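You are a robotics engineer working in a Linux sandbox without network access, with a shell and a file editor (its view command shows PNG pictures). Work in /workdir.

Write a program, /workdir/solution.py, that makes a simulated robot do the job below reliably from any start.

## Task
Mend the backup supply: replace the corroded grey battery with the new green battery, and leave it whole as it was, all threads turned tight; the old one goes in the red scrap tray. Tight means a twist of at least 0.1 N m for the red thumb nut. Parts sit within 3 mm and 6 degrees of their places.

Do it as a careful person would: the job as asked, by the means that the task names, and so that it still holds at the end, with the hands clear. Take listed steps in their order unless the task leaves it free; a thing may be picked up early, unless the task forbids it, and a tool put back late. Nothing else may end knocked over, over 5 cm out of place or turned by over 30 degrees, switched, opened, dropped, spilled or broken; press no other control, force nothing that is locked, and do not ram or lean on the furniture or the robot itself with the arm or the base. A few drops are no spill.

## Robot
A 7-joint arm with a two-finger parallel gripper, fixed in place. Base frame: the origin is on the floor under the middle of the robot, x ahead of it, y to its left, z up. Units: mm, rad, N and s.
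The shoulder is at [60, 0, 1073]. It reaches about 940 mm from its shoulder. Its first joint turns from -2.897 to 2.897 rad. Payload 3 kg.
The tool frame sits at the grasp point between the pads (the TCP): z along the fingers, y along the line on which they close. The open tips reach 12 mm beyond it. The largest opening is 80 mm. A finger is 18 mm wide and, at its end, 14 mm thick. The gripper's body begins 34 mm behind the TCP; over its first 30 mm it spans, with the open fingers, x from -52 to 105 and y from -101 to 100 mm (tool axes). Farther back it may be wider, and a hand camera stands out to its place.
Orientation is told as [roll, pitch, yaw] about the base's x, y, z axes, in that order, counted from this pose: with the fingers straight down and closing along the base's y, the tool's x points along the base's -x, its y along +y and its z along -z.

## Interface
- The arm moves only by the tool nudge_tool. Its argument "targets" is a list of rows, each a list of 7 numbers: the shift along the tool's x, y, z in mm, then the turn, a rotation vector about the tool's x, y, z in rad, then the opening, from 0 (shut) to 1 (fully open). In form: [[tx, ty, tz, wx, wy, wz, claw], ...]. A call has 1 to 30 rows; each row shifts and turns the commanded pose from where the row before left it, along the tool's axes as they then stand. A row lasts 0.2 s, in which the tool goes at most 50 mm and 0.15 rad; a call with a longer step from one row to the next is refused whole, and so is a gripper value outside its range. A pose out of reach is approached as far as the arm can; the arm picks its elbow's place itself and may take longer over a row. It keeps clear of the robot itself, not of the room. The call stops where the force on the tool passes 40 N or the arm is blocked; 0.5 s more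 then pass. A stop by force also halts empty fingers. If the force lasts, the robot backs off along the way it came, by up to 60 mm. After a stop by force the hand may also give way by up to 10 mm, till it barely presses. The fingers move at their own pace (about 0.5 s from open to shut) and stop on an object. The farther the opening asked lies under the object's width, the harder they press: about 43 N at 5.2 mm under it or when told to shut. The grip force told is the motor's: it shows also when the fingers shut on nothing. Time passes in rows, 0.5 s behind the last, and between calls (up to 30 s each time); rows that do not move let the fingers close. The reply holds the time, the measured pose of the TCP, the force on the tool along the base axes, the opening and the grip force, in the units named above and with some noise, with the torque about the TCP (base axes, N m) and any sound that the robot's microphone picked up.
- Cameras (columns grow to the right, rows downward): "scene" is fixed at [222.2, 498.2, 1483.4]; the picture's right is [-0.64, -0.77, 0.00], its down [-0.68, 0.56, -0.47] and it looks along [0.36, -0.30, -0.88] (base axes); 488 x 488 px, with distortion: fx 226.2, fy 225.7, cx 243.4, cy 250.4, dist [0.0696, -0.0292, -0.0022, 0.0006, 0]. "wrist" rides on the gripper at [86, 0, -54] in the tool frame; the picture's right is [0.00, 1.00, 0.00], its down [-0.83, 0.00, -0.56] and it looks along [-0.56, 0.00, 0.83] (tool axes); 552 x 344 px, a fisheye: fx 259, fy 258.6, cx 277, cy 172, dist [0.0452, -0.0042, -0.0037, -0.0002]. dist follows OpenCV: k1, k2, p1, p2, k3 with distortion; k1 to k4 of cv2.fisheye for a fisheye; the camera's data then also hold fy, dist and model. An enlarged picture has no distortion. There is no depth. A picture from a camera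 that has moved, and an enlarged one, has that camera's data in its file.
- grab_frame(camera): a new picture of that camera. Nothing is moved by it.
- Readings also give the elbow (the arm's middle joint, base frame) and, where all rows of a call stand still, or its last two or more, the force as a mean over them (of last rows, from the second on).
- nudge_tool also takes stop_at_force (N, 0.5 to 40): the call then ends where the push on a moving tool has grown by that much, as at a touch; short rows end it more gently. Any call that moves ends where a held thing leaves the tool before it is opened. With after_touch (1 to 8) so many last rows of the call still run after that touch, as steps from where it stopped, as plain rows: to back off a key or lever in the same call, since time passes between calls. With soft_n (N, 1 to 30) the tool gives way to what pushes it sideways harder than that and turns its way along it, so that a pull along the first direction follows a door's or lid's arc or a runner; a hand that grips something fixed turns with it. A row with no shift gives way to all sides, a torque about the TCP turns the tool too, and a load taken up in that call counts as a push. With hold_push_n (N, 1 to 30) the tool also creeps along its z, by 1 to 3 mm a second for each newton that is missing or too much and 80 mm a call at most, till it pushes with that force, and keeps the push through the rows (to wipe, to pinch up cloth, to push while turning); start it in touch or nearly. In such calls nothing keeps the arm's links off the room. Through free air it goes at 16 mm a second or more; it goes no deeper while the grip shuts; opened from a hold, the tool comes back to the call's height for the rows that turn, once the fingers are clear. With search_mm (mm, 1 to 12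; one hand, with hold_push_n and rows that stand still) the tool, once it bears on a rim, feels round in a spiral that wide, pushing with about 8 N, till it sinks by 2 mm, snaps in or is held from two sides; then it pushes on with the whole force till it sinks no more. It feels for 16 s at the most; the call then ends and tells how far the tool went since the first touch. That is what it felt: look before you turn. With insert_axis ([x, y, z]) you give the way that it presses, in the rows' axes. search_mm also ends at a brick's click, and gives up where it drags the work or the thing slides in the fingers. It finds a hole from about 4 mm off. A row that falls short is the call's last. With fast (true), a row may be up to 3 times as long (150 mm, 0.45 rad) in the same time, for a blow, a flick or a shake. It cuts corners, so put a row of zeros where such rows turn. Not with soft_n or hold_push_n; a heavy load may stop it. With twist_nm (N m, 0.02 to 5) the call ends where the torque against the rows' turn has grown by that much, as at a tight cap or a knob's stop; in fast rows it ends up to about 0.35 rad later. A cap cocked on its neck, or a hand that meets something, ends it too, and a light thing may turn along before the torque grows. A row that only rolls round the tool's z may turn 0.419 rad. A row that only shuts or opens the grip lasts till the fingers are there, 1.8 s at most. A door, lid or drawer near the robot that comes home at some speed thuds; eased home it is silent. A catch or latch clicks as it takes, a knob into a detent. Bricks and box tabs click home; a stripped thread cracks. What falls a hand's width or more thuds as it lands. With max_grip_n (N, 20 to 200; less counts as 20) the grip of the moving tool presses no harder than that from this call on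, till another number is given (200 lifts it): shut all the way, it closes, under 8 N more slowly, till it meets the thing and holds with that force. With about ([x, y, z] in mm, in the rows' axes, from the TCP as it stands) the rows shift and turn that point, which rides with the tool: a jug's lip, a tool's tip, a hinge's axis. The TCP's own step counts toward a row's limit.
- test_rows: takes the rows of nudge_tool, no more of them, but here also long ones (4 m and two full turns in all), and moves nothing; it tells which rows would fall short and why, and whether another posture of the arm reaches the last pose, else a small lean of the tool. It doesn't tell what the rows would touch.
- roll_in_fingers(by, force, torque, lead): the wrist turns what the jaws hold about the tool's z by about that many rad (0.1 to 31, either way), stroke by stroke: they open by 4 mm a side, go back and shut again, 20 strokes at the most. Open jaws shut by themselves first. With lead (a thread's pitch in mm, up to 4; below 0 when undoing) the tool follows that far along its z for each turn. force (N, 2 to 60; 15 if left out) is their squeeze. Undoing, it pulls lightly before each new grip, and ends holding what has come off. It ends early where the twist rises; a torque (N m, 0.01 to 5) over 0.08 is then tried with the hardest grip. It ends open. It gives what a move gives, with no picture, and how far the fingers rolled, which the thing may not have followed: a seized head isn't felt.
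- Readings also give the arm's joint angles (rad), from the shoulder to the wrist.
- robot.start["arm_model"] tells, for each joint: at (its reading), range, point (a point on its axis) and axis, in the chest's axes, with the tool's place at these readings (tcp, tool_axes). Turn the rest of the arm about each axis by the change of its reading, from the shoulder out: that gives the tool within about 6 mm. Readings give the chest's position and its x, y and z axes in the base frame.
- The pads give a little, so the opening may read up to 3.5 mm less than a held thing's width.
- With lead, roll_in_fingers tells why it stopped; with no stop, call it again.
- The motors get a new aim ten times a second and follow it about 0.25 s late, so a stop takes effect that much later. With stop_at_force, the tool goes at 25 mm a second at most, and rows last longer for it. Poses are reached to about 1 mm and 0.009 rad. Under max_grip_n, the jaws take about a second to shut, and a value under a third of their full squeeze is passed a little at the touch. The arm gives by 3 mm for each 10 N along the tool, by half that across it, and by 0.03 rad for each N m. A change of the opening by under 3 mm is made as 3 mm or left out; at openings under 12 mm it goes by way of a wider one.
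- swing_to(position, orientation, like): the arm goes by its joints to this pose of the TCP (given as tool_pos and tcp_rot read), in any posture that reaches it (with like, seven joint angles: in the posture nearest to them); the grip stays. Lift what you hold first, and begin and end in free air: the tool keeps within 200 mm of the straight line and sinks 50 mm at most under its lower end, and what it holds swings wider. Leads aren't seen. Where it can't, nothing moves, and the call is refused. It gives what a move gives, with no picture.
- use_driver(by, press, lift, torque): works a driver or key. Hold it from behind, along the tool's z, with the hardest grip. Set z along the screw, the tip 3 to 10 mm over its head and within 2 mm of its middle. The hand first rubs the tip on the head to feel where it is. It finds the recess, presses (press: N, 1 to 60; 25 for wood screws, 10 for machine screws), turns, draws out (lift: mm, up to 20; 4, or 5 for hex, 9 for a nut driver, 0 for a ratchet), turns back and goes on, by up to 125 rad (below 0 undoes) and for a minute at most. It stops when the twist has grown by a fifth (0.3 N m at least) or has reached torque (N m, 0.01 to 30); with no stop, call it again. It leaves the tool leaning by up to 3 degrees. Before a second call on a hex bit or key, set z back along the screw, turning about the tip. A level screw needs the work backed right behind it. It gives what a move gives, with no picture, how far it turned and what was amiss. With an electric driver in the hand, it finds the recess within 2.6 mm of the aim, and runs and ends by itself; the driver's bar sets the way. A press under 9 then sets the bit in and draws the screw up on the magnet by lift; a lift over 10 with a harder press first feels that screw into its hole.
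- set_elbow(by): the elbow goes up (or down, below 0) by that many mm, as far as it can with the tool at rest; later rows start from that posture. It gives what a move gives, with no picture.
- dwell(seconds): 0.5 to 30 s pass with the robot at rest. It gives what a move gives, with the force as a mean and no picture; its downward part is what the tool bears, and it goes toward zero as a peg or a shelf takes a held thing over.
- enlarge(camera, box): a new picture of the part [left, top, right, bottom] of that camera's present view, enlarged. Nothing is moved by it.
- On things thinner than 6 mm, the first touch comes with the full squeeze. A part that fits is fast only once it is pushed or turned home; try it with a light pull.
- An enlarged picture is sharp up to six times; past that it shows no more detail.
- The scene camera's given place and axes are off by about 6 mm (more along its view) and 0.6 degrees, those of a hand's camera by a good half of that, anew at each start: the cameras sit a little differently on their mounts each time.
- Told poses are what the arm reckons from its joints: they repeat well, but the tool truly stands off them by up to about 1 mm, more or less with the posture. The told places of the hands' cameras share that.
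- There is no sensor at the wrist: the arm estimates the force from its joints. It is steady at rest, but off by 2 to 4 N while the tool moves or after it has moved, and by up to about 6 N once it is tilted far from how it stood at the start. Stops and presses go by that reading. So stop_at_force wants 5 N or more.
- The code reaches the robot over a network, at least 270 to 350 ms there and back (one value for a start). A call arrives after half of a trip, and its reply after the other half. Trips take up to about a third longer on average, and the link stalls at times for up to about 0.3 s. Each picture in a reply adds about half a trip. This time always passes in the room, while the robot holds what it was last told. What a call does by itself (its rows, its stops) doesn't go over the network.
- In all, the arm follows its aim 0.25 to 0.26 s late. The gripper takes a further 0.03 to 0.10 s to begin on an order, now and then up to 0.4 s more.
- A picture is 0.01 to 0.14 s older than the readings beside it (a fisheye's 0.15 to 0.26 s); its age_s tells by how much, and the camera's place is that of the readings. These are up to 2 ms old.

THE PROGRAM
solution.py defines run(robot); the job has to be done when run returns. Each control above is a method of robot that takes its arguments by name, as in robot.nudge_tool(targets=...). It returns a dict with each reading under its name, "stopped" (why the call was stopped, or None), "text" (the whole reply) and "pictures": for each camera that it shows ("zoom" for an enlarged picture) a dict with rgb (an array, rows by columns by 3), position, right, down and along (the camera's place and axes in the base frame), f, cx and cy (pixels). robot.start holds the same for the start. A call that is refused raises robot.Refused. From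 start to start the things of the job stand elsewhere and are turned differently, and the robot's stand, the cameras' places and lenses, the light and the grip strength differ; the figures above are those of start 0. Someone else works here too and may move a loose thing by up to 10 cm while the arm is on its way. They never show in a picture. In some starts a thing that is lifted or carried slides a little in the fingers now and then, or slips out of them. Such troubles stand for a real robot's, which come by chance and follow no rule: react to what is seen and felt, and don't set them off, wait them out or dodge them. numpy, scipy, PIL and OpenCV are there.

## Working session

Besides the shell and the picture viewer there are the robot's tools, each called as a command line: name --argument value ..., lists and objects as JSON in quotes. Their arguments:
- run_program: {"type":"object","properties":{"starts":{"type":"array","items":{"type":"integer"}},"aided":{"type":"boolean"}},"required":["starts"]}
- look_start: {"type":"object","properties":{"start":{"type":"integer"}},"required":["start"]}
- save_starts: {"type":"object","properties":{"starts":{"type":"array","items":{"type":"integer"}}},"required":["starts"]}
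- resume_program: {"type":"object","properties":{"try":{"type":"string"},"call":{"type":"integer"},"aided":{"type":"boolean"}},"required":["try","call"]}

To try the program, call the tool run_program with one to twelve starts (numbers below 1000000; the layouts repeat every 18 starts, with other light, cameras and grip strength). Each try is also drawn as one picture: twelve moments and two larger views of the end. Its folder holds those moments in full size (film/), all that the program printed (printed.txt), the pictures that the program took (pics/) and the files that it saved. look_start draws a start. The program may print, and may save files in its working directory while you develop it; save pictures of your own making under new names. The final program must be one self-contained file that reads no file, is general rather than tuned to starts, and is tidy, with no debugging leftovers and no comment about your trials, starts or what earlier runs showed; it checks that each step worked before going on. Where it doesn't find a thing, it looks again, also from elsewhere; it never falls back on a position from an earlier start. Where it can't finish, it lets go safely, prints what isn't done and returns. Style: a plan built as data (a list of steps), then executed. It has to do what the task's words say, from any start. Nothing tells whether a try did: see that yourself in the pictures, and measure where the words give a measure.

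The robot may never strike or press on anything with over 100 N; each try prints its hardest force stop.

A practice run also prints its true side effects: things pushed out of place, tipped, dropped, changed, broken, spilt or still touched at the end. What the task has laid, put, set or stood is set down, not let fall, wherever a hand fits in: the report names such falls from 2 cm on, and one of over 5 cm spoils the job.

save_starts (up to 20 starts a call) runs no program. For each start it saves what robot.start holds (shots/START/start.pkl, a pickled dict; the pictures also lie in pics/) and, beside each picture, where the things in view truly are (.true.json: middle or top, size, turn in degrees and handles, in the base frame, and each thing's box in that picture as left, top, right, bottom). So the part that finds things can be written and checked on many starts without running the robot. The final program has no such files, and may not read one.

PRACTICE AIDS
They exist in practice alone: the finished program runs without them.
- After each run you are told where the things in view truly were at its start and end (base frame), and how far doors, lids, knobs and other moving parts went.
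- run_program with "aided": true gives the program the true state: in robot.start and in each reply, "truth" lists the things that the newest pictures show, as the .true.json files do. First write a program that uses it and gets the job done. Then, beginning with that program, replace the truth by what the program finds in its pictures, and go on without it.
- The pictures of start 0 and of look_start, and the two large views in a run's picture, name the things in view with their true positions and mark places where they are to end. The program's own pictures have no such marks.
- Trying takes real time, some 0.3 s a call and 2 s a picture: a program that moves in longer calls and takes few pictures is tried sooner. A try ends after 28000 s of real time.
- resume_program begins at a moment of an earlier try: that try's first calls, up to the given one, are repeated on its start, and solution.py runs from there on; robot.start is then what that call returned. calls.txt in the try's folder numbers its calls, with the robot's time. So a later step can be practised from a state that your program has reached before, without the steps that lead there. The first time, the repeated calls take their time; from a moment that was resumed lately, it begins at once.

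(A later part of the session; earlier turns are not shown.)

View /workdir/pics/m.png

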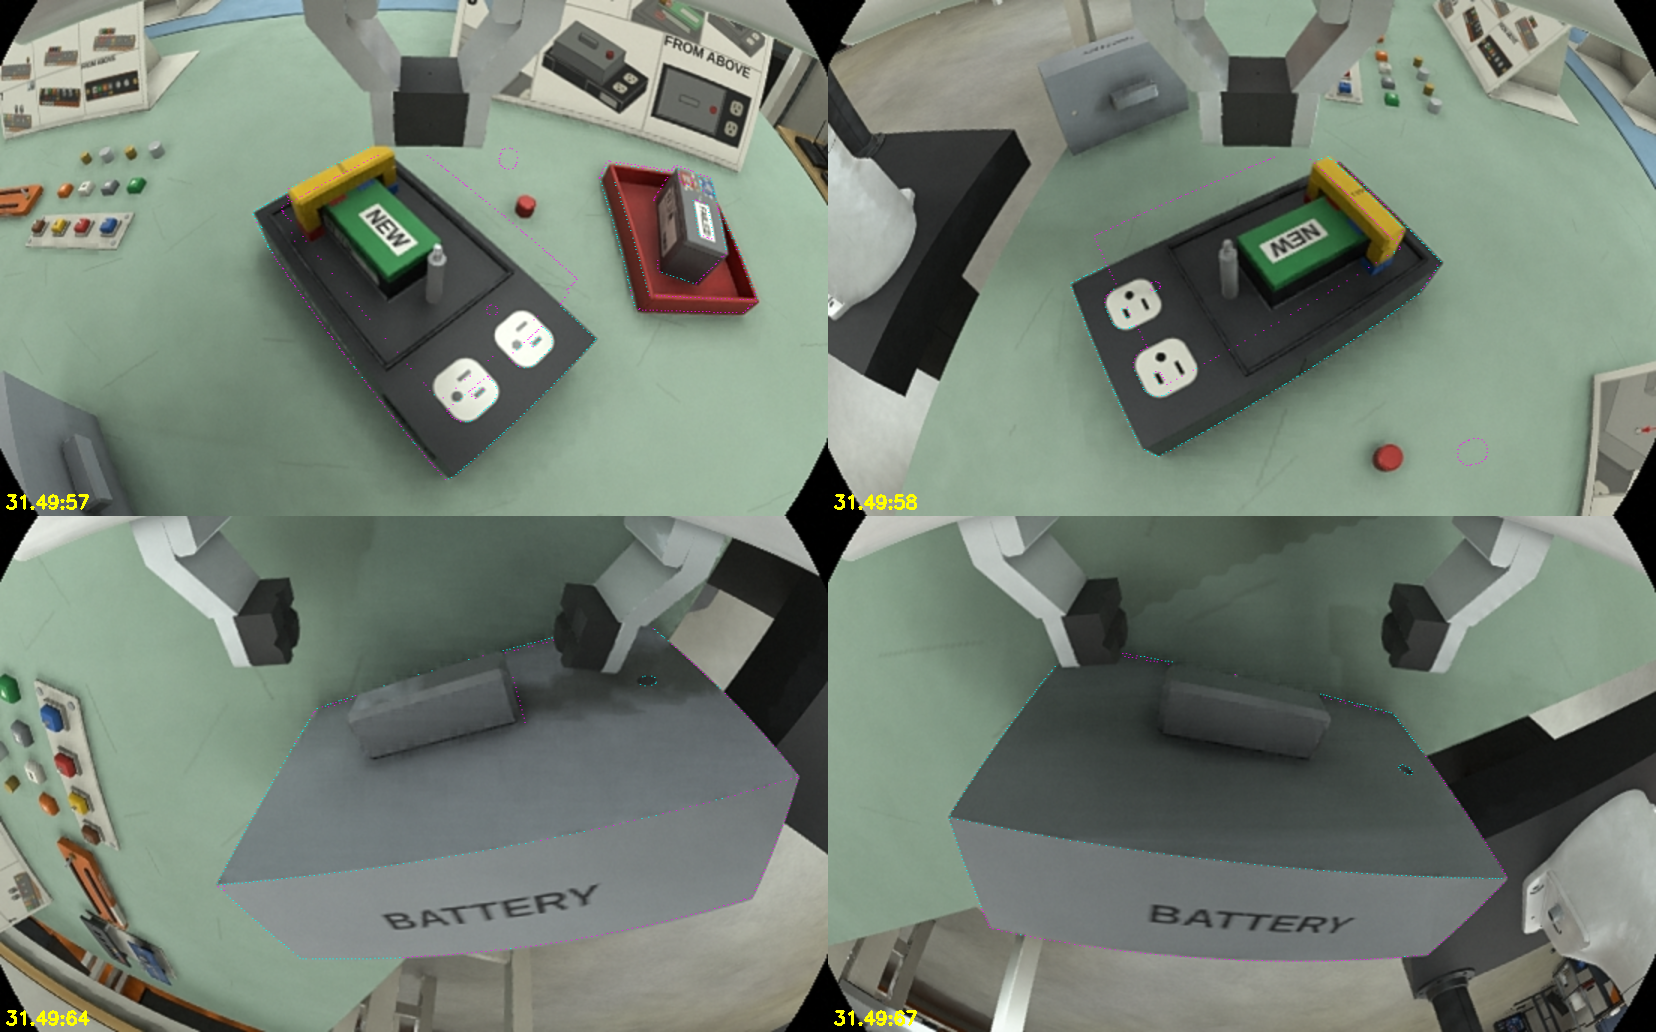

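```bash
cd /workdir && wc -l dev/p*.py && cat dev/p1_geometry.py
```

```text
  313 dev/p1_geometry.py
  329 dev/p2_vision.py
  156 dev/p3_arm.py
   96 dev/p4_grasps.py
  367 dev/p5_workplace.py
  383 dev/p6_job.py
 1644 total
"""Replace the battery of the backup supply.

The parts are known by their shapes and colours. Each is found by matching its model to the
pictures, measured again just before it is touched, and measured once more in the fingers.
Poses are 4x4 matrices in the base frame; units are mm, rad and N.
"""
import collections
import contextlib
import functools
import itertools

import cv2
import numpy as np
from scipy import ndimage
from scipy.spatial import ConvexHull
from scipy.spatial.transform import Rotation

BENCH = 740.0
DOWN = np.diag([-1.0, 1.0, -1.0, 1.0])
X, Y, UP = (1, 0, 0), (0, 1, 0), (0, 0, 1)
FACES, RIDGES = ([up for up in itertools.product((0, 1, -1), repeat=3) if np.abs(up).sum() == n] for n in (1, 2))


class Trouble(Exception):
    """Something went wrong that another attempt may mend."""


class OutOfReach(Trouble):
    """The arm fell short of a pose."""


class HemmedIn(Trouble):
    """A loose part lies where the fingers cannot get at it."""


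MISHAPS = (Trouble, ValueError, ArithmeticError, LookupError, cv2.error)


def cheapest(options, extra=lambda value: 0.0):
    """Of (cost, value) options, the least cost plus extra(value) and its value; (inf, None) if none will do."""
    best = (np.inf, None)
    for cost, value in sorted(options, key=lambda option: option[0]):
        if cost >= best[0]:
            break
        best = min(best, (cost + extra(value), value), key=lambda option: option[0])
    return best


def foremost(options):
    """Of (quality, value) options, the best; (0, None) if there is none."""
    return max(options, key=lambda option: option[0], default=(0.0, None))


# ---------------------------------------------------------------- geometry

def frame(position=(0, 0, 0), rotvec=(0, 0, 0)):
    pose = np.eye(4)
    pose[:3, :3] = Rotation.from_rotvec(rotvec).as_matrix()
    pose[:3, 3] = position
    return pose


def shift(x=0.0, y=0.0, z=0.0):
    return frame((x, y, z))


def turn(x=0.0, y=0.0, z=0.0):
    return frame(rotvec=(x, y, z))


def standing(x, y, yaw, z=BENCH):
    return frame((x, y, z), (0, 0, yaw))


def raised(pose, by):
    return shift(z=by) @ pose


def upended(up):
    """The least turn that makes this direction point up."""
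    up = unit(np.array(up, float))
    axis = unit(np.cross(up, UP)) if abs(up[2]) < 1 - 1e-9 else np.array(X)
    return turn(*axis * np.arccos(np.clip(up[2], -1, 1)))


def inverse(pose):
    return np.linalg.inv(pose)


def carry(pose, points):
    return np.asarray(points, float) @ pose[:3, :3].T + pose[:3, 3]


def rotvec_of(pose):
    return Rotation.from_matrix(pose[:3, :3]).as_rotvec()


def heading(pose):
    return np.arctan2(pose[1, 0], pose[0, 0])


def tilt_of(pose):
    return np.arccos(np.clip(pose[2, 2], -1, 1))


def face_up(pose):
    """The axis of a part that points most nearly up."""
    return max(FACES, key=lambda face: pose[2, :3] @ face)


def wrap(angle):
    return (angle + np.pi) % (2 * np.pi) - np.pi


def unit(vectors):
    return vectors / (np.linalg.norm(vectors, axis=-1, keepdims=True) + 1e-12)


def apart(a, b):
    """Distance and angle between two poses."""
    return np.linalg.norm(a[:3, 3] - b[:3, 3]), np.linalg.norm(rotvec_of(inverse(a) @ b))


# ---------------------------------------------------------------- models of the parts

TABLE, DARK, GREY, WHITE, RED, GREEN, YELLOW, BLUE, UNKNOWN = range(9)


class Solid:
    """A convex piece of one colour, with points along its edges; `traced` edges are looked for in pictures."""

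    def __init__(self, corners, colour, traced=True):
        self.corners = np.array(corners, float)
        self.colour, self.traced = colour, traced
        self.planes = np.unique(np.round(ConvexHull(self.corners).equations, 5) + 0.0, axis=0)
        on_plane = np.abs(self.corners @ self.planes[:, :3].T + self.planes[:, 3]) < 0.01
        samples = [np.zeros((0, 12))]
        for a, b in itertools.combinations(range(len(self.planes)), 2):
            ends = self.corners[on_plane[:, a] & on_plane[:, b]]
            if len(ends) != 2 or np.linalg.norm(ends[1] - ends[0]) < 0.8:
                continue
            count = int(np.ceil(np.linalg.norm(ends[1] - ends[0]) / 1.5))
            points = ends[0] + np.outer((np.arange(count) + 0.5) / count, ends[1] - ends[0])
            sides = np.r_[unit(ends[1] - ends[0]), self.planes[a, :3], self.planes[b, :3]]
            samples.append(np.c_[points, np.tile(sides, (count, 1))])
        self.edges = np.vstack(samples)

    def hit(self, origin, rays):
        """Distance along each ray to the solid (inf on a miss) and the normal there."""
        slope = rays @ self.planes[:, :3].T
        slope[np.abs(slope) < 1e-9] = 1e-9
        t = -(origin @ self.planes[:, :3].T + self.planes[:, 3]) / slope
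        entry = np.where(slope < 0, t, -np.inf)
        near, far = entry.max(1), np.where(slope > 0, t, np.inf).min(1)
        return np.where((near < far) & (near > 0), near, np.inf), self.planes[entry.argmax(1), :3]


def box(x, y, z, colour, bevel=0.0, traced=True):
    """A box between the given bounds; the bevel takes off its upper edges."""
    corners = list(itertools.product(x, y, (z[0], z[1] - bevel)))
    if bevel:
        corners += itertools.product((x[0] + bevel, x[1] - bevel), (y[0] + bevel, y[1] - bevel), z[1:])
    return Solid(corners, colour, traced)


def patch(x, y, z, colour, rounding=0.0):
    """A flat mark on a level face."""
    outline = list(itertools.product(x, y))
    if rounding:
        angles = (np.arange(16) + 0.5) * np.pi / 8
        outline = [((x[1] - rounding if np.cos(a) > 0 else x[0] + rounding) + 1.02 * rounding * np.cos(a),
                    (y[1] - rounding if np.sin(a) > 0 else y[0] + rounding) + 1.02 * rounding * np.sin(a))
                   for a in angles]
    return Solid([(*p, h) for p in outline for h in (z - 0.3, z + 0.1)], colour)


def lathe(x, profile, colour, sides=20):
    """A body of revolution about an upright axis at (x, 0), from (radius, height) pairs."""
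    angles = np.arange(sides) * 2 * np.pi / sides
    return Solid([(x + r * np.cos(a), r * np.sin(a), z) for r, z in profile for a in angles], colour)


def chamfered(half, height, bevel, colour):
    """A box of these half sizes, centred at this height, with all its edges taken off."""
    signs = np.array(list(itertools.product((1, -1), repeat=3)))
    return Solid(np.vstack([signs * (half - bevel * (1 - axis)) for axis in np.eye(3)]) + (0, 0, height), colour)


def walls(x, y, z, thickness, colour, traced=True):
    """Four walls just inside the given bounds."""
    def ends(low, high):
        return (low, low + thickness), (high - thickness, high)

    return (*(box(end, y, z, colour, traced=traced) for end in ends(*x)),
            *(box(x, end, z, colour, traced=traced) for end in ends(*y)))


def battery_shape(lid, case):
    return (box((-48.5, 48.5), (-21.5, 21.5), (44, 52), lid, bevel=1),
            box((-48.5, 48.5), (-21.5, 21.5), (0, 44), case),
            patch((-4, 40), (-8, 8), 52, WHITE),
            patch((-42, -22), (-19, -5), 52, RED),
            patch((-42, -22), (5, 19), 52, BLUE),
            box((-37, -27), (-14.5, -9.5), (52, 52.6), UNKNOWN, traced=False),
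            box((-37, -27), (9.5, 14.5), (52, 52.6), UNKNOWN, traced=False),
            box((-35.5, 35.5), (-21.6, -21.5), (4, 39), UNKNOWN, traced=False))


def outlet_shape(y):
    return (patch((69.5, 103), (y - 16, y + 16), 48.5, WHITE, rounding=10),
            patch((83.1, 88.9), (y - 10.1, y - 4.3), 48.6, DARK, rounding=2.9),
            patch((77.9, 80.7), (y - 0.3, y + 9.1), 48.6, DARK),
            patch((91.4, 94.4), (y + 0.7, y + 8.2), 48.6, DARK))


SHAPES = {
    "supply": (box((-120, 120), (-62.5, 62.5), (0, 48), DARK), *outlet_shape(-25), *outlet_shape(25),
               *walls((-108.5, 48.5), (-54.5, 54.5), (48, 51.5), 3, DARK, traced=False),
               box((-81.5, -62.5), (-40.2, -26.9), (48, 56), RED),
               box((-81.5, -62.5), (26.9, 40.2), (48, 56), BLUE),
               lathe(27, [(5, 48), (5, 92)], GREY, sides=12),
               lathe(27, [(2.7, 92), (2.7, 101.5), (1.8, 103)], GREY, sides=12)),
    "cover": (box((-75, 75), (-51, 51), (44, 47), GREY), *walls((-75, 75), (-51, 51), (0, 47), 3, GREY),
              box((-33.4, 17.4), (-8.1, 8.1), (47, 65), GREY, bevel=2),
              lathe(57, [(2.9, 46.8), (2.9, 47.1)], DARK, sides=12)),
    "nut": (lathe(0, [(8.4, 0), (9, 0.8), (9, 13.5), (7.5, 15)], RED),),
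    "link": (chamfered((9, 40, 7.6), 33.4, 2.1, YELLOW),
             box((-8.2, 8.2), (-39.4, -28.6), (9.8, 27), YELLOW), box((-6, 6), (-36.7, -31), (0, 9.8), RED),
             box((-8.2, 8.2), (28.6, 39.4), (9.8, 27), YELLOW), box((-6, 6), (31, 36.7), (0, 9.8), RED)),
    "old battery": battery_shape(GREY, GREY),
    "new battery": battery_shape(GREEN, DARK),
    "tray": (box((-61, 61), (-76, 76), (0, 4), RED, traced=False), *walls((-65, 65), (-80, 80), (0, 24.6), 3.8, RED)),
}

# Parts that look alike either way round but for a hole: where it opens, and the turn that swaps their ends.
HOLES = {"cover": (shift(57, 0, 47.1), turn(z=np.pi)), "nut": (turn(x=np.pi), shift(z=15) @ turn(x=np.pi))}
PITCH = 1.0  # of the stud's thread
TRAY_INSIDE = np.array([61.0, 76.0])
SEATS = {"cover": shift(-30, 0, 48), "nut": shift(27, 0, 95), "link": shift(-72, 0, 48.2),
         "old battery": shift(-40, 0, 20.2), "new battery": shift(-40, 0, 20.2)}


@functools.lru_cache(maxsize=None)
def assembly(seated):
    """The supply as it looks with these parts in their seats."""
    shown = [name for name in sorted(seated) if "cover" not in seated or name in ("cover", "nut")]
    return SHAPES["supply"] + tuple(Solid(carry(SEATS[name], solid.corners), solid.colour, solid.traced)
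                                    for name in shown for solid in SHAPES[name])


@functools.lru_cache(maxsize=None)
def finger_shape(opening):
    """The two fingers, in the tool frame; a section is its half width, its near and far side, and its depth."""
    sections = [[(8.5, 0.5, 14.5, 11.5), (8.5, 0.5, 14.5, -6.5)],
                [(9, 8, 15, -4), (10.5, 12, 26, -22), (11, 12, 26, -36)]]
    return tuple(Solid([(x, side * (opening / 2 + y), z) for half, near, far, z in piece
                        for x in (-half, half) for y in (near, far)], UNKNOWN, traced=False)
                 for piece in sections for side in (-1, 1))


# Behind the fingers: the gripper's body, the fitting on its back, the camera with its strut, and the wrist.
PALM = tuple(box(x, (-half, half), z, UNKNOWN, traced=False) for x, half, z in (
    ((-22, 22), 102, (-150, -34)), ((-53, -22), 18, (-85, -45)), ((74, 111), 16, (-85, -47)),
    ((22, 80), 6, (-100, -70)), ((-55, 55), 60, (-270, -105))))


def hand_shape(opening):
    return finger_shape(opening) + PALM


@functools.lru_cache(maxsize=None)
def corners_of(solids):
    return np.vstack([solid.corners for solid in solids])


@functools.lru_cache(maxsize=None)
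def ball_of(solids):
    """Centre and radius of a ball round the solids."""
    corners = corners_of(solids)
    centre = (corners.min(0) + corners.max(0)) / 2
    return centre, np.linalg.norm(corners - centre, axis=1).max()


@functools.lru_cache(maxsize=None)
def skeleton_of(solids):
    return np.vstack([corners_of(solids)] + [solid.edges[2::5, :3] for solid in solids])


def middle_of(solids, pose):
    return carry(pose, ball_of(solids)[0])


def resting(solids, pose, level=BENCH):
    """The pose moved up or down till the solids touch this level."""
    return raised(pose, level - carry(pose, corners_of(solids))[:, 2].min())


def squared(solids, pose):
    """The pose turned about the middle of the solids till one of their faces is level."""
    pivot = shift(*middle_of(solids, pose))
    return pivot @ upended(pose[:3, :3] @ face_up(pose)) @ inverse(pivot) @ pose


def gap(a, b):
    """About how far apart two (solids, pose) bodies are; below zero where they overlap."""
    between_balls = np.linalg.norm(middle_of(*a) - middle_of(*b)) - ball_of(a[0])[1] - ball_of(b[0])[1]
    if between_balls > 60:
        return between_balls
    least = np.inf
    for (solids, pose), (others, other_pose) in ((a, b), (b, a)):
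        points = carry(inverse(other_pose) @ pose, skeleton_of(solids)).T
        least = min(least, *((s.planes[:, :3] @ points + s.planes[:, 3:]).max(0).min() for s in others))
    return least
```

```bash
cd /workdir && cat dev/p2_vision.py
```

```text
# ---------------------------------------------------------------- pictures

PAINT = np.array([[130, 160, 135], [52, 52, 54], [125, 127, 130], [205, 205, 195], [150, 38, 36],
                  [38, 120, 58], [180, 140, 25], [48, 85, 150], [110, 110, 110]], float)
TINT_SPREAD = np.array([0.065, 0.13, 0.075, 0.08, 0.3, 0.24, 0.3, 0.25])
BRIGHTNESS = np.array([[70, 190], [0, 70], [62, 175], [165, 300], [25, 125], [28, 120], [50, 160], [45, 160]])
BLOOM = 0.23  # pixels by which a bright face spreads over a dark one


def tint_of(rgb):
    """Red and blue against green, whatever the brightness."""
    logs = np.log(rgb + 10)
    return logs[..., ::2] - logs[..., 1:2]


def level_of(rgb):
    return np.log(rgb.mean(-1, keepdims=True) + 10)


class View:
    """A picture with its camera. `mount` corrects the told camera pose, in the camera's axes."""

    def __init__(self, picture, mount=None):
        self.told = np.eye(4)
        axes = np.array([picture["right"], picture["down"], picture["along"]], float).T
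        self.told[:3, :3] = Rotation.from_matrix(axes).as_matrix()
        self.told[:3, 3] = picture["position"]
        self.remount(np.eye(4) if mount is None else mount)
        self.focal = np.array([picture["f"], picture.get("fy", picture["f"])], float)
        self.centre = np.array([picture["cx"], picture["cy"]], float)
        self.fisheye = picture.get("model") == "fisheye"
        self.dist = np.array(picture.get("dist", np.zeros(5)), float)
        self.raw = np.asarray(picture["rgb"], np.float32)
        self.height, self.width = self.raw.shape[:2]
        self.rgb = cv2.GaussianBlur(self.raw, (0, 0), 0.6)
        self.hand = []
        self.balance()

    def remount(self, mount):
        self.pose = self.told @ mount
        self.eye = self.pose[:3, 3]

    def distort(self, xy):
        r2 = np.minimum((xy ** 2).sum(-1, keepdims=True), 100.0 if self.fisheye else 3.0)
        if self.fisheye:
            radius = np.linalg.norm(xy, axis=-1, keepdims=True) + 1e-9
            theta = np.arctan(radius)
            return xy / radius * theta * np.polyval(np.r_[self.dist[3::-1], 1], theta ** 2)
        k1, k2, p1, p2, k3 = self.dist
        x, y = xy[..., :1], xy[..., 1:]
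        skew = np.concatenate([2 * p1 * x * y + p2 * (r2 + 2 * x * x), p1 * (r2 + 2 * y * y) + 2 * p2 * x * y], -1)
        return xy * (1 + r2 * (k1 + r2 * (k2 + r2 * k3))) + skew

    def project(self, points):
        local = (points - self.eye) @ self.pose[:3, :3]
        xy = np.clip(local[..., :2] / np.maximum(local[..., 2:], 1e-3), -8, 8)
        return np.where(local[..., 2:] > 1, self.distort(xy) * self.focal + self.centre, -1000.0)

    def rays(self, pixels):
        goal = (np.asarray(pixels, float) - self.centre) / self.focal
        if self.fisheye:
            radius = np.linalg.norm(goal, axis=-1, keepdims=True) + 1e-9
            theta = radius
            for _ in range(6):
                theta = radius / np.polyval(np.r_[self.dist[3::-1], 1], np.minimum(theta, 1.5) ** 2)
            local = np.concatenate([goal / radius * np.sin(theta), np.cos(theta)], -1)
        else:
            xy = goal
            for _ in range(12):
                xy = xy + 0.8 * (goal - self.distort(xy))
            local = np.concatenate([xy, np.ones_like(xy[..., :1])], -1)
        return unit(local) @ self.pose[:3, :3].T

    def inside(self, pixels, margin=2):
        ok = ((pixels >= margin) & (pixels <= np.array([self.width, self.height]) - 1 - margin)).all(-1)
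        if self.fisheye:
            ok &= np.linalg.norm(pixels - self.centre, axis=-1) < 0.5 * self.width - margin
        return ok

    def sample(self, pixels):
        flat = pixels.reshape(len(pixels), -1, 2).astype(np.float32)
        colours = cv2.remap(self.rgb, flat, None, cv2.INTER_LINEAR, borderMode=cv2.BORDER_REPLICATE)
        return colours.reshape(*pixels.shape[:-1], 3)

    def balance(self):
        """Take out exposure and colour cast, by the pale green of the bench."""
        pixels = np.mgrid[:self.width:4, :self.height:4].reshape(2, -1).T
        rays, rgb = self.rays(pixels), self.rgb[pixels[:, 1], pixels[:, 0]]
        spots = self.eye + rays * (BENCH - self.eye[2]) / np.minimum(rays[:, 2:], -1e-3)
        rgb = rgb[(np.linalg.norm(spots[:, :2], axis=1) < 1100) & (rgb[:, 1] > 70)]
        tint = tint_of(rgb)
        rgb = rgb[(tint.sum(1) < -0.2) & (tint.max(1) < -0.02) & (tint.min(1) > -0.45)]
        if len(rgb) > 150:
            self.rgb *= (PAINT[TABLE] / np.median(rgb, axis=0)).astype(np.float32)

    def colours(self, points):
        """How likely each colour is where these points are seen, and whether they are in sight."""
        pixels = self.project(points)
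        rgb = self.sample(pixels)
        off = np.linalg.norm(tint_of(rgb)[..., None, :] - tint_of(PAINT[:UNKNOWN]), axis=-1) / TINT_SPREAD
        level = level_of(rgb)
        dim = (level - np.clip(level, *np.log(BRIGHTNESS.T + 10))) / 0.12
        likely = np.exp(-0.5 * (off ** 2 + dim ** 2))
        sight = self.inside(pixels)
        sight[sight] = cast(self.eye, unit(points[sight] - self.eye), self.hand)[3] < 0
        return (likely / (likely.sum(-1, keepdims=True) + 0.03)).astype(np.float32), sight


def cast(origin, rays, bodies):
    """Trace rays through (solids, pose) bodies to the bench: depth, colour, upward normal, body."""
    depth = np.where(rays[:, 2] < -1e-3, (BENCH - origin[..., 2]) / np.minimum(rays[:, 2], -1e-3), 1e5)
    colour = np.where(depth < 1e5, TABLE, UNKNOWN)
    upward, owner = np.ones(len(rays)), np.full(len(rays), -1)
    for index, (solids, pose) in enumerate(bodies):
        start, along = carry(inverse(pose), origin), rays @ pose[:3, :3]
        for solid in solids:
            centre, radius = ball_of((solid,))
            close = np.flatnonzero((along @ (centre - start)) ** 2 > np.sum((centre - start) ** 2) - radius ** 2)
            t, normal = solid.hit(start, along[close])
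            nearer = t < depth[close]
            hits = close[nearer]
            depth[hits], colour[hits], owner[hits] = t[nearer], solid.colour, index
            upward[hits] = normal[nearer] @ pose[2, :3]
    return depth, colour, upward, owner


# ---------------------------------------------------------------- measuring by edges

class Outline:
    """The edges of a body that a view should show, and where the picture has them."""

    def __init__(self, view, solids, pose, others):
        self.view = view
        edges = np.vstack([solid.edges for solid in solids if solid.traced])
        toward = carry(inverse(pose), view.eye) - edges[:, :3]
        front_a, front_b = (toward * edges[:, 6:9]).sum(1) > 0, (toward * edges[:, 9:]).sum(1) > 0
        sharp = (edges[:, 6:9] * edges[:, 9:]).sum(1) < 0.5
        traced = (front_a != front_b) | (front_a & front_b & sharp)
        edges = edges[traced]
        points = carry(pose, edges[:, :3])
        pixels = view.project(points)
        _, spaced = np.unique(np.floor(pixels / 2.5), axis=0, return_index=True)
        keep = spaced[view.inside(pixels[spaced], 4)]
        edges, points, pixels = edges[keep], points[keep], pixels[keep]
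        tangent = unit(view.project(points + 0.2 * edges[:, 3:6] @ pose[:3, :3].T) - pixels)
        normal = tangent[:, ::-1] * [1, -1]
        rays = np.vstack([unit(points - view.eye), view.rays(pixels - 2 * normal), view.rays(pixels + 2 * normal)])
        depth, colour, upward, owner = (a.reshape(3, -1) for a in cast(view.eye, rays, [(solids, pose)] + others))
        distance = np.linalg.norm(points - view.eye, axis=1)
        shade = PAINT[colour] * (0.62 + 0.38 * np.clip(upward, 0, 1))[..., None]
        tint, level = tint_of(PAINT[colour[2]]) - tint_of(PAINT[colour[1]]), level_of(shade[2]) - level_of(shade[1])
        crease = (front_a & front_b)[traced][keep] & (colour[1] != DARK)
        same_light = (owner[1:] == 0).all(0) & (np.abs(upward[1] - upward[2]) < 0.05)
        level = np.where((crease | same_light)[:, None], level, level - np.clip(level, -0.45, 0.45))
        step = np.c_[2 * tint, level]
        hidden = (depth[0] < distance - 0.6) | ((owner[1:] > 0) & (depth[1:] < distance - 3)).any(0)
        keep = ~hidden & (np.linalg.norm(step, axis=1) > 0.2) & (colour[1:] != UNKNOWN).all(0)
        self.points, self.normal, self.step = edges[keep, :3], normal[keep], step[keep]
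        self.scale = view.focal[0] / distance[keep]

    def search(self, pose, reach):
        """Look along each edge's normal, `reach` mm either way, for the expected change of colour."""
        self.pixels = self.view.project(carry(pose, self.points))
        self.found = np.zeros(len(self.points), bool)
        if not len(self.points):
            return
        span = np.clip(reach * self.scale, 2.0, 20.0)[:, None]
        offsets = np.arange(-span.max() - 2, span.max() + 2.01, 0.5)
        line = self.pixels[:, None] + offsets[:, None] * self.normal[:, None]
        side = self.normal[:, None, ::-1] * [1, -1]
        profile = sum(self.view.sample(line + k * side) for k in (-1, 0, 1)) / 3
        offsets, size = offsets[3:-3], np.linalg.norm(profile[:, 4:-2] - profile[:, 2:-4], axis=2)
        look = np.concatenate([2 * tint_of(profile), level_of(profile)], -1)
        share = ((look[:, 6:] - look[:, :-6]) * self.step[:, None]).sum(2) / (self.step ** 2).sum(1, keepdims=True)
        peak = (size > np.roll(size, 1, 1)) & (size >= np.roll(size, -1, 1)) & (np.abs(offsets) < span)
        merit = peak * (share > 0.15) * (size > 2.5) * np.minimum(share, 0.6) * np.exp(-(offsets / span) ** 2)
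        rows, best = np.arange(len(size)), np.clip(merit.argmax(1), 1, size.shape[1] - 2)
        a, b, c = (size[rows, best + k] for k in (-1, 0, 1))
        offset = offsets[best] + 0.25 * np.clip((a - c) / np.minimum(a - 2 * b + c, -1e-6), -1, 1)
        offset += BLOOM * np.clip(self.step[:, 2], -1, 1)
        self.pixels = self.pixels + offset[:, None] * self.normal
        self.found = merit.max(1) > 0
        self.weight = self.found * np.clip(b / 15, 0.2, 1)

    def misses(self, pose):
        return ((self.view.project(carry(pose, self.points)) - self.pixels) * self.normal).sum(1)

    def support(self, pose):
        """The share of the expected edges that lie where the pose puts them."""
        return float(np.mean(self.found & (np.abs(self.misses(pose)) < 1.0))) if len(self.points) else 0.0


def solve(misses, weight, start, sigma, width):
    """Robust least squares, with a normal prior of the given sigma about zero."""
    x = start.copy()
    for _ in range(3):
        r = misses(x)
        slope = np.array([(misses(x + 1e-3 * d) - r) / 1e-3 for d in np.diag(sigma)]).T
        w = 0.5 * weight / (1 + (r / width) ** 2) ** 2
        normal = slope.T @ (slope * w[:, None]) + np.eye(len(x))
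        x -= sigma * np.linalg.solve(normal, slope.T @ (w * r) + x / sigma)
    return x


def fit(view, solids, pose, others, sigma, reach=4.0, axes=None):
    """Refine a pose on a picture; `sigma` is its freedom along and about `axes`, upright by default."""
    x, sigma = np.zeros(6), np.array(sigma, float)
    axes = frame(middle_of(solids, pose)) if axes is None else axes

    def moved(x):
        return axes @ frame(x[:3], x[3:]) @ inverse(axes) @ pose

    for share in (1.0, 1.0, 0.5, 0.25, 0.0):
        outline = Outline(view, solids, moved(x), others)
        outline.search(moved(x), share * reach)
        if outline.found.sum() < 12:
            return pose, 0.0
        width = max(0.8, 0.7 * share * reach * np.median(outline.scale))
        x = solve(lambda x: outline.misses(moved(x)), outline.weight, x, sigma, width)
    return moved(x), outline.support(moved(x))


def reconcile(outlines, rough):
    """The camera mount and the pose on the bench that make several views of one body agree."""
    x, sigma = np.zeros(9), np.array([4, 4, 10, 0.006, 0.006, 0.006, 20, 20, 0.1])

    def place(x):
        for outline in outlines:
            outline.view.remount(frame(x[:3], x[3:6]))
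        return standing(*(x[6:] + [*rough[:2, 3], heading(rough)]))

    def misses(x):
        pose = place(x)
        return np.concatenate([outline.misses(pose) for outline in outlines])

    for width in (30, 8, 2, 0.8, 0.8):
        x = solve(misses, np.concatenate([outline.weight for outline in outlines]), x, sigma, width)
    return frame(x[:3], x[3:6]), place(x)


# ---------------------------------------------------------------- finding by colour

def lattice(centre, cell, count):
    """A level square of points, `count` cells to each side of the centre."""
    steps = np.arange(-count, count + 1) * cell
    return np.stack(np.meshgrid(centre[0] + steps, centre[1] + steps, centre[2], indexing="ij"), -1)[:, :, 0]


def stencil(view, solids, pose, cell, others=()):
    """A level lattice through a body, and the weight of each colour that should be seen at its points."""
    centre, radius = ball_of(solids)
    points = lattice(carry(pose, centre), cell, int(1.15 * radius / cell) + 4)
    rays = unit(points - view.eye).reshape(-1, 3)
    _, colour, _, owner = (a.reshape(points.shape[:2]) for a in cast(view.eye, rays, [(solids, pose), *others]))
    around = ndimage.binary_dilation(owner == 0, iterations=3) & (owner < 0)
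    masks = np.stack([around] + [(owner == 0) & (colour == k) for k in range(1, UNKNOWN)], -1)
    weights = masks / np.sqrt(masks.sum((0, 1)) + 5)
    return points, (weights / max(weights.sum(), 1e-6)).astype(np.float32)


def likeness(view, solids, pose, others):
    """How well the colours fit a body at this pose, and the share of it that is in sight."""
    points, weights = stencil(view, solids, pose, ball_of(solids)[1] / 22, others)
    colours, sight = view.colours(points)
    seen = weights[sight].sum()
    return float((weights * colours)[sight].sum() / max(seen, 1e-6)), float(seen)


def sign_of_hole(view, mouth, bodies):
    """Above zero where a picture shows a dark hole at this pose, below where it shows none, zero if it is hidden."""
    angles = np.arange(8) * np.pi / 4
    points = carry(mouth, [(0, 0, 0), *zip(5.5 * np.cos(angles), 5.5 * np.sin(angles), np.zeros(8))])
    rays, pixels = unit(points - view.eye), view.project(points)
    open_to_view = cast(view.eye, rays, bodies)[0] > np.linalg.norm(points - view.eye, axis=1) - 1.5
    if -rays[0] @ mouth[:3, 2] < 0.35 or not (open_to_view & view.inside(pixels)).all():
        return 0.0
    level = level_of(view.sample(pixels))[:, 0]
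    return max(np.median(level[1:]) - level[0], 0) - 0.25


def unexplained(view, points, known):
    """The colours at a lattice's points; those that the known bodies account for count as bench."""
    colours, sight = view.colours(points)
    expected = cast(view.eye, unit(points - view.eye).reshape(-1, 3), known)[1].reshape(*sight.shape, 1)
    explained = ndimage.maximum_filter(expected == np.arange(UNKNOWN), (3, 3, 1))
    explained[..., TABLE] = True
    background = (colours * explained).sum(-1)
    colours[explained] = 0
    colours[..., TABLE] = background
    return colours, sight


def seeds(view, solids, rest, around, radius, known):
    """Places where a blob of the body's colours and size lies by itself."""
    centre, size = ball_of(solids)
    cell = max(size / 7, radius / 110)
    points = lattice((*around[:2], carry(rest, centre)[2]), cell, int((radius + size) / cell))
    colours, sight = unexplained(view, points, known)
    colours *= sight[..., None]
    own = colours[..., sorted({solid.colour for solid in solids} - {UNKNOWN})]
    own = np.prod([ndimage.gaussian_filter(layer, 0.4 * size / cell) + 0.02 for layer in own.transpose(2, 0, 1)], 0)
    bench = ndimage.gaussian_filter(colours[..., TABLE], 1.1 * size / cell)
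    merit = own * bench ** 2 * (np.linalg.norm(points[..., :2] - around[:2], axis=-1) < radius)
    peaks = (merit == ndimage.maximum_filter(merit, int(size / cell) + 1)) & (merit > 0.02 * merit.max())
    return points[peaks][np.argsort(-merit[peaks])[:5]]


def candidates(view, solids, rest, around, radius, known=()):
    """Scores and rough poses of a body that lies as `rest` does but is turned and shifted, best first."""
    centre, size = ball_of(solids)
    cell, found = size / 16, []
    for seed in seeds(view, solids, rest, around, radius, known):
        colours, sight = unexplained(view, lattice(seed, cell, int(1.15 * size / cell) + 16), known)
        colours[~sight] = 0.4
        poses, scores = [], []
        for yaw in np.arange(36) * np.pi / 18:
            pose = turn(z=yaw) @ rest
            pose[:2, 3] += seed[:2] - carry(pose, centre)[:2]
            weights = stencil(view, solids, pose, cell)[1]
            score = sum(cv2.matchTemplate(colours[..., k], weights[..., k], cv2.TM_CCORR)
                        for k in np.flatnonzero(weights.any((0, 1))))
            best = np.array(np.unravel_index(score.argmax(), score.shape))
            poses.append(shift(*(best - len(score) // 2) * cell) @ pose)
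            scores.append(score.max())
        peaks = np.flatnonzero(scores == ndimage.maximum_filter1d(scores, 7, mode="wrap"))
        found += [(scores[k], poses[k]) for k in peaks]
    return sorted(found, key=lambda entry: -entry[0])
```

```bash
cd /workdir && cat dev/p3_arm.py dev/p4_grasps.py
```

```text
# ---------------------------------------------------------------- the arm

def lean_and_yaw(tool):
    """Split a tool pose into its lean from straight down (a rotation vector) and its yaw."""
    lean = unit(np.cross([0, 0, -1], tool[:3, 2])) * np.arccos(np.clip(-tool[2, 2], -1, 1))
    return lean, heading(turn(*-lean) @ tool @ DOWN)


def angle_about(axis, start, end):
    return np.arctan2(axis @ np.cross(start, end), start @ end)


class Arm:
    UPPER, FORE, BEND, WRIST_BACK, WRIST_IN = 326.6, 392.8, 0.212, 207.0, 88.0

    def __init__(self, robot):
        self.robot, self.reading, self.heard = robot, robot.start, ""
        model = robot.start["arm_model"]
        self.shoulder = np.add(robot.start["chest position"], model["point"][1])
        self.roll_middle, self.roll_half = np.mean(model["range"][6]), np.ptp(model["range"][6]) / 2
        self.full_stretch = self.UPPER + self.FORE
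        self.opening = min(self.width, 80)

    def call(self, control, **arguments):
        try:
            reply = getattr(self.robot, control)(**arguments)
        except self.robot.Refused as refusal:
            raise Trouble(f"{control} was refused: {refusal}") from refusal
        if "tool_pos" in reply:
            self.reading = reply
        self.heard += str(reply.get("heard", ""))
        return reply

    @property
    def pose(self):
        return frame(self.reading["tool_pos"], Rotation.from_euler("xyz", self.reading["tcp_rot"]).as_rotvec()) @ DOWN

    @property
    def width(self):
        return self.reading["width"]

    @property
    def roll(self):
        return self.reading["joint angles"][6] - self.roll_middle

    def bearing(self, point):
        return np.arctan2(point[1] - self.shoulder[1], point[0] - self.shoulder[0])

    def posture(self, tool):
        """The stretch from shoulder to wrist, and the wrist's twist, flex and roll, with the elbow straight up."""
        axis = tool[:3, 2]
        flange = tool[:3, 3] - self.WRIST_BACK * axis - self.shoulder
        hinge = unit(np.cross(UP, flange))
        for _ in range(5):
            wrist = flange - self.WRIST_IN * np.cross(axis, hinge)
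            stretch, across = np.linalg.norm(wrist), unit(np.cross(UP, wrist))
            cosine = (stretch ** 2 + self.FORE ** 2 - self.UPPER ** 2) / (2 * stretch * self.FORE)
            dip = np.arccos(np.clip(cosine, -1, 1)) + self.BEND
            forearm = (np.cos(dip) * wrist + np.sin(dip) * np.cross(across, wrist)) / stretch
            normal = np.cross(forearm, axis)
            hinge = unit(normal * np.sign(normal @ across) + 0.02 * across)
        return (stretch, angle_about(forearm, across, hinge), angle_about(hinge, forearm, axis),
                wrap(angle_about(axis, hinge, tool[:3, 1]) - self.roll_middle))

    def strain(self, tool):
        """How near a pose is to the arm's limits: 0 well inside them, inf beyond."""
        stretch, twist, flex, roll = self.posture(tool)
        spare, spare_roll = min(self.full_stretch - stretch, stretch - 230), self.roll_half - abs(roll)
        if spare < 3 or spare_roll < 0.2 or flex < -0.4:
            return np.inf
        return max(30 - spare, 0) / 8 + 6 * max(0.6 - spare_roll, 0) + 2 * max(0.5 - flex, 0) + twist ** 2 + twist ** 4

    def within_reach(self, tool):
        """The pose, drawn toward the shoulder as far as it overstretches the arm."""
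        outward = unit((tool[:3, 3] - self.WRIST_BACK * tool[:3, 2] - self.shoulder) * [1, 1, 0])
        return shift(*-outward * 1.1 * max(self.posture(tool)[0] - self.full_stretch + 3, 0)) @ tool

    def path(self, goal, pace, eased=True):
        """Poses along a straight line, at most `pace` apart, turning the way that the last joint allows."""
        start = self.pose
        (lean, yaw), (end_lean, end_yaw) = lean_and_yaw(start), lean_and_yaw(goal)
        swing = wrap(end_yaw - yaw)
        if abs(swing) > 0.3:
            rough = wrap(self.bearing(goal[:3, 3]) - self.bearing(start[:3, 3])) + self.roll - self.posture(goal)[3]
            swing = rough + wrap(swing - rough)
        way = goal[:3, 3] - start[:3, 3]
        count = max(np.linalg.norm(way) / pace, (abs(swing) + np.linalg.norm(end_lean - lean)) / 0.14, 0.5)
        count = int(np.ceil(count * (1.5 if eased else 1)))
        legs = int(np.ceil(count / 30))
        leg, part = np.divmod(np.linspace(0, legs, legs * int(np.ceil(count / legs)) + 1), 1)
        return [frame(start[:3, 3] + share * way, lean + share * (end_lean - lean)) @ turn(z=yaw + share * swing) @ DOWN
                for share in (leg + (part ** 2 * (3 - 2 * part) if eased else part))[1:] / legs]

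    def follow(self, poses, **options):
        """Go through these poses at the present opening; tells whether the arm was stopped."""
        rows = []
        for start, end in zip([self.pose] + poses, poses):
            (distance, angle), step = apart(start, end), inverse(start) @ end
            parts = int(max(distance / 49, angle / 0.149)) + 1
            rows += [[*step[:3, 3] / parts, *rotvec_of(step) / parts, self.opening / 80]] * parts
        for chunk in np.array_split(rows, int(np.ceil(len(rows) / 30))):
            reply = self.call("nudge_tool", targets=chunk.tolist(), **options)
            if "left the tool" in (reply["stopped"] or ""):
                raise Trouble("the part has slipped out of the fingers")
            if reply["stopped"]:
                return True
            for why in (str(reply[key]) for key in reply if "out of reach" in key):
                self.full_stretch -= 4 * ("stretched" in why)
                raise OutOfReach("the pose is out of reach")
        return False

    def go(self, poses):
        if self.follow(poses):
            raise Trouble(f"the move was stopped: {self.reading['stopped']}")

    def move(self, goal, pace):
        self.go(self.path(goal, pace))

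    def trim(self, goal, point=(0, 0, 0)):
        """Take out what is left of the way to a pose, as it shows at this point of the tool."""
        for _ in range(3):
            error = carry(goal, point) - carry(self.pose, point)
            if apart(self.pose, goal)[1] > 0.018:
                self.move(goal, pace=10.0)
            elif np.linalg.norm(error * [1, 1, 0.5]) > 0.55:
                self.move(shift(*0.6 * error) @ self.pose, pace=10.0)

    def feel(self, goal, force=8.0, pace=5.0):
        """Go slowly toward a pose; tells whether something was touched on the way."""
        return self.follow(self.path(goal, pace, eased=False), stop_at_force=force)

    def press(self, force, rows):
        """Stand still and push along the fingers, giving way sideways."""
        self.follow([self.pose] * rows, hold_push_n=force, soft_n=3)

    def feel_round(self):
        """Push down and feel round in a spiral till the held part sinks."""
        self.follow([self.pose] * 5, hold_push_n=9, search_mm=4, insert_axis=(-self.pose[2, :3]).tolist())

    def grip(self, opening):
        self.opening = min(opening, 80)
        self.follow([self.pose])

    def twirl(self, by, force, **options):
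        """Turn what is between the fingers along its thread; tells why that stopped and how far it went."""
        reply = self.call("roll_in_fingers", by=by, lead=float(np.copysign(PITCH, by)), force=force, **options)
        self.opening = 0 if reply["finger_force"] > 5 else min(reply["width"], 80)
        return reply["stopped"] or "", abs(reply["fingers rolled"])

    def mind_elbow(self):
        """Bring the elbow back up where it has sagged to one side."""
        if abs(self.reading["joint angles"][2]) > 0.3:
            with contextlib.suppress(Trouble):
                self.call("set_elbow", by=150)


# ---------------------------------------------------------------- ways to hold the parts

Grasp = collections.namedtuple("Grasp", "tool width cost")  # the tool's pose is in the part's frame
SLACK = 18  # how much wider than a part the fingers open


def from_above(width, height, yaw, cost=0.0, lean=0.0, along=0.0):
    """A grasp of an upright part; a lean raises the camera's side of the hand."""
    return Grasp(shift(along, 0, height) @ turn(z=yaw) @ DOWN @ turn(y=lean), width, cost)


WELL_GRASPS = [from_above(43, 46, np.pi, 3 * abs(lean - 0.3), lean) for lean in (0.2, 0.3, 0.4)]
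USUAL_GRASPS = {
    "nut": [from_above(18, 15, k * np.pi / 6) for k in range(12)],
    "cover": [from_above(16, 62, np.pi, along=-3), from_above(16, 62, 0, cost=3, along=-3)],
    "link": [from_above(18, 39, np.pi / 2), from_above(18, 39, -np.pi / 2)],
    "old battery": WELL_GRASPS + [from_above(43, 46, np.pi, cost=1.2, lean=0.5, along=-10)],
    "new battery": WELL_GRASPS,
}
# How far a part may sit off a usual grasp, sideways and in angle.
PLAY = {"nut": (2.5, 0.08), "cover": (10, 0.2), "link": (8, 0.12), "old battery": (15, 0.3), "new battery": (12, 0.2)}

# For a part that lies badly: where and across which axis it can be pinched, and how far the TCP stays short of there.
Pinch = collections.namedtuple("Pinch", "centre axis width short cost")
BATTERY_PINCHES = [Pinch((x, 0, 26), axis, width, short, abs(x) / 5)
                   for x in (0, -25, 25) for axis, width, short in ((Y, 43, 17), (UP, 52, 14))]
PINCHES = {
    "nut": [Pinch((0, 0, 7.5), X, 18, 7.5, 0), Pinch((0, 0, 7.5), Y, 18, 7.5, 0), Pinch((0, 0, 7.5), UP, 15, 9, 0)],
    "cover": [Pinch((-8, 0, 56), Y, 16, 7, 0), Pinch((-8, 0, 56), X, 51, 7, 1),
              *(Pinch((0, y, 12), Y, 3, 3, 3) for y in (-49.5, 49.5)),
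              *(Pinch((x, 0, 12), X, 3, 3, 4) for x in (-73.5, 73.5))],
    "link": [Pinch((0, 0, 34), X, 18, 5, 0), *(Pinch((0, y, 34), UP, 14, 8, 0.6) for y in (-12, 12)),
             *(pinch for y in (-34, 34) for pinch in (Pinch((0, y, 20), X, 17, 3, 1.7), Pinch((0, y, 15), Y, 11, 8, 3),
                                                      Pinch((0, y, 20.5), UP, 41, 8, 4)))],
    "old battery": BATTERY_PINCHES,
    "new battery": BATTERY_PINCHES,
}
TIPPED = {"nut": (0, 0.2, -0.2, 0.35, -0.35, 0.5, -0.5)}  # set down so far off level, a part still falls flat


def open_hand(width):
    return hand_shape(round(width + SLACK))


def bench_cost(name, grasp, up):
    """The cost of a grasp while this direction of the part points up: lean, and the hand's nearness to the bench."""
    lean = np.arccos(np.clip(-grasp.tool[:3, 2] @ up, -1, 1))
    room = (carry(grasp.tool, corners_of(open_hand(grasp.width))) @ up).min() - (corners_of(SHAPES[name]) @ up).min()
    return 2 * lean ** 2 + max(2.5 - room, 0) if lean < 1.4 and room > -1 else np.inf


def rests(name, grasp):
    """The ways to set a part on the bench in this grasp: cost, face up, and direction that points up."""
    for tip in TIPPED.get(name, (0,)):
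        for face, up in zip(FACES, carry(turn(*tip * grasp.tool[:3, 1]), FACES)):
            cost = 8 * tip ** 2 + bench_cost(name, grasp, up)
            if cost < np.inf:
                yield cost, face, up


@functools.lru_cache(maxsize=None)
def pinches(name):
    """Grasps from all round each pinch, as far as the hand stays clear of the part."""
    found = []
    for (centre, axis, width, short, cost), sign, k in itertools.product(PINCHES[name], (1, -1), range(60)):
        across = inverse(upended(sign * np.array(axis))) @ turn(x=np.pi / 2)
        tool = shift(*centre) @ across @ turn(y=k * np.pi / 30) @ shift(z=-short)
        if gap((open_hand(width), tool), (SHAPES[name], np.eye(4))) > 2:
            found.append(Grasp(tool, width, cost))
    return found


@functools.lru_cache(maxsize=None)
def turns_needed(name):
    """By the face that is up: how often a part has to be picked up and set down till it stands upright."""
    joined = [{face for _, face, _ in rests(name, grasp)} for grasp in pinches(name)]
    needed = {UP: 0}
    for count in (1, 2, 3):
        needed = {**{face: count for faces in joined if faces & set(needed) for face in faces}, **needed}
    return needed


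def best_rest(name, grasp):
    """The cost and the pose on the bench that leave a part in this grasp nearest to upright."""
    cost, up = cheapest((cost + (0 if face == UP else 20 * turns_needed(name).get(face, 5)), up)
                        for cost, face, up in rests(name, grasp))
    return cost, None if up is None else resting(SHAPES[name], upended(up))


def other_grasps(name, pose, roll=0.0):
    """(cost, grasp) options for a part at any pose, by how directly they bring it upright."""
    rolled = [grasp._replace(tool=grasp.tool @ turn(x=angle)) for grasp in pinches(name) for angle in {roll, -roll}]
    options = [(grasp.cost + bench_cost(name, grasp, pose[2, :3]), grasp) for grasp in rolled]
    return [(cost + best_rest(name, grasp)[0], grasp) for cost, grasp in options if cost < np.inf]
```

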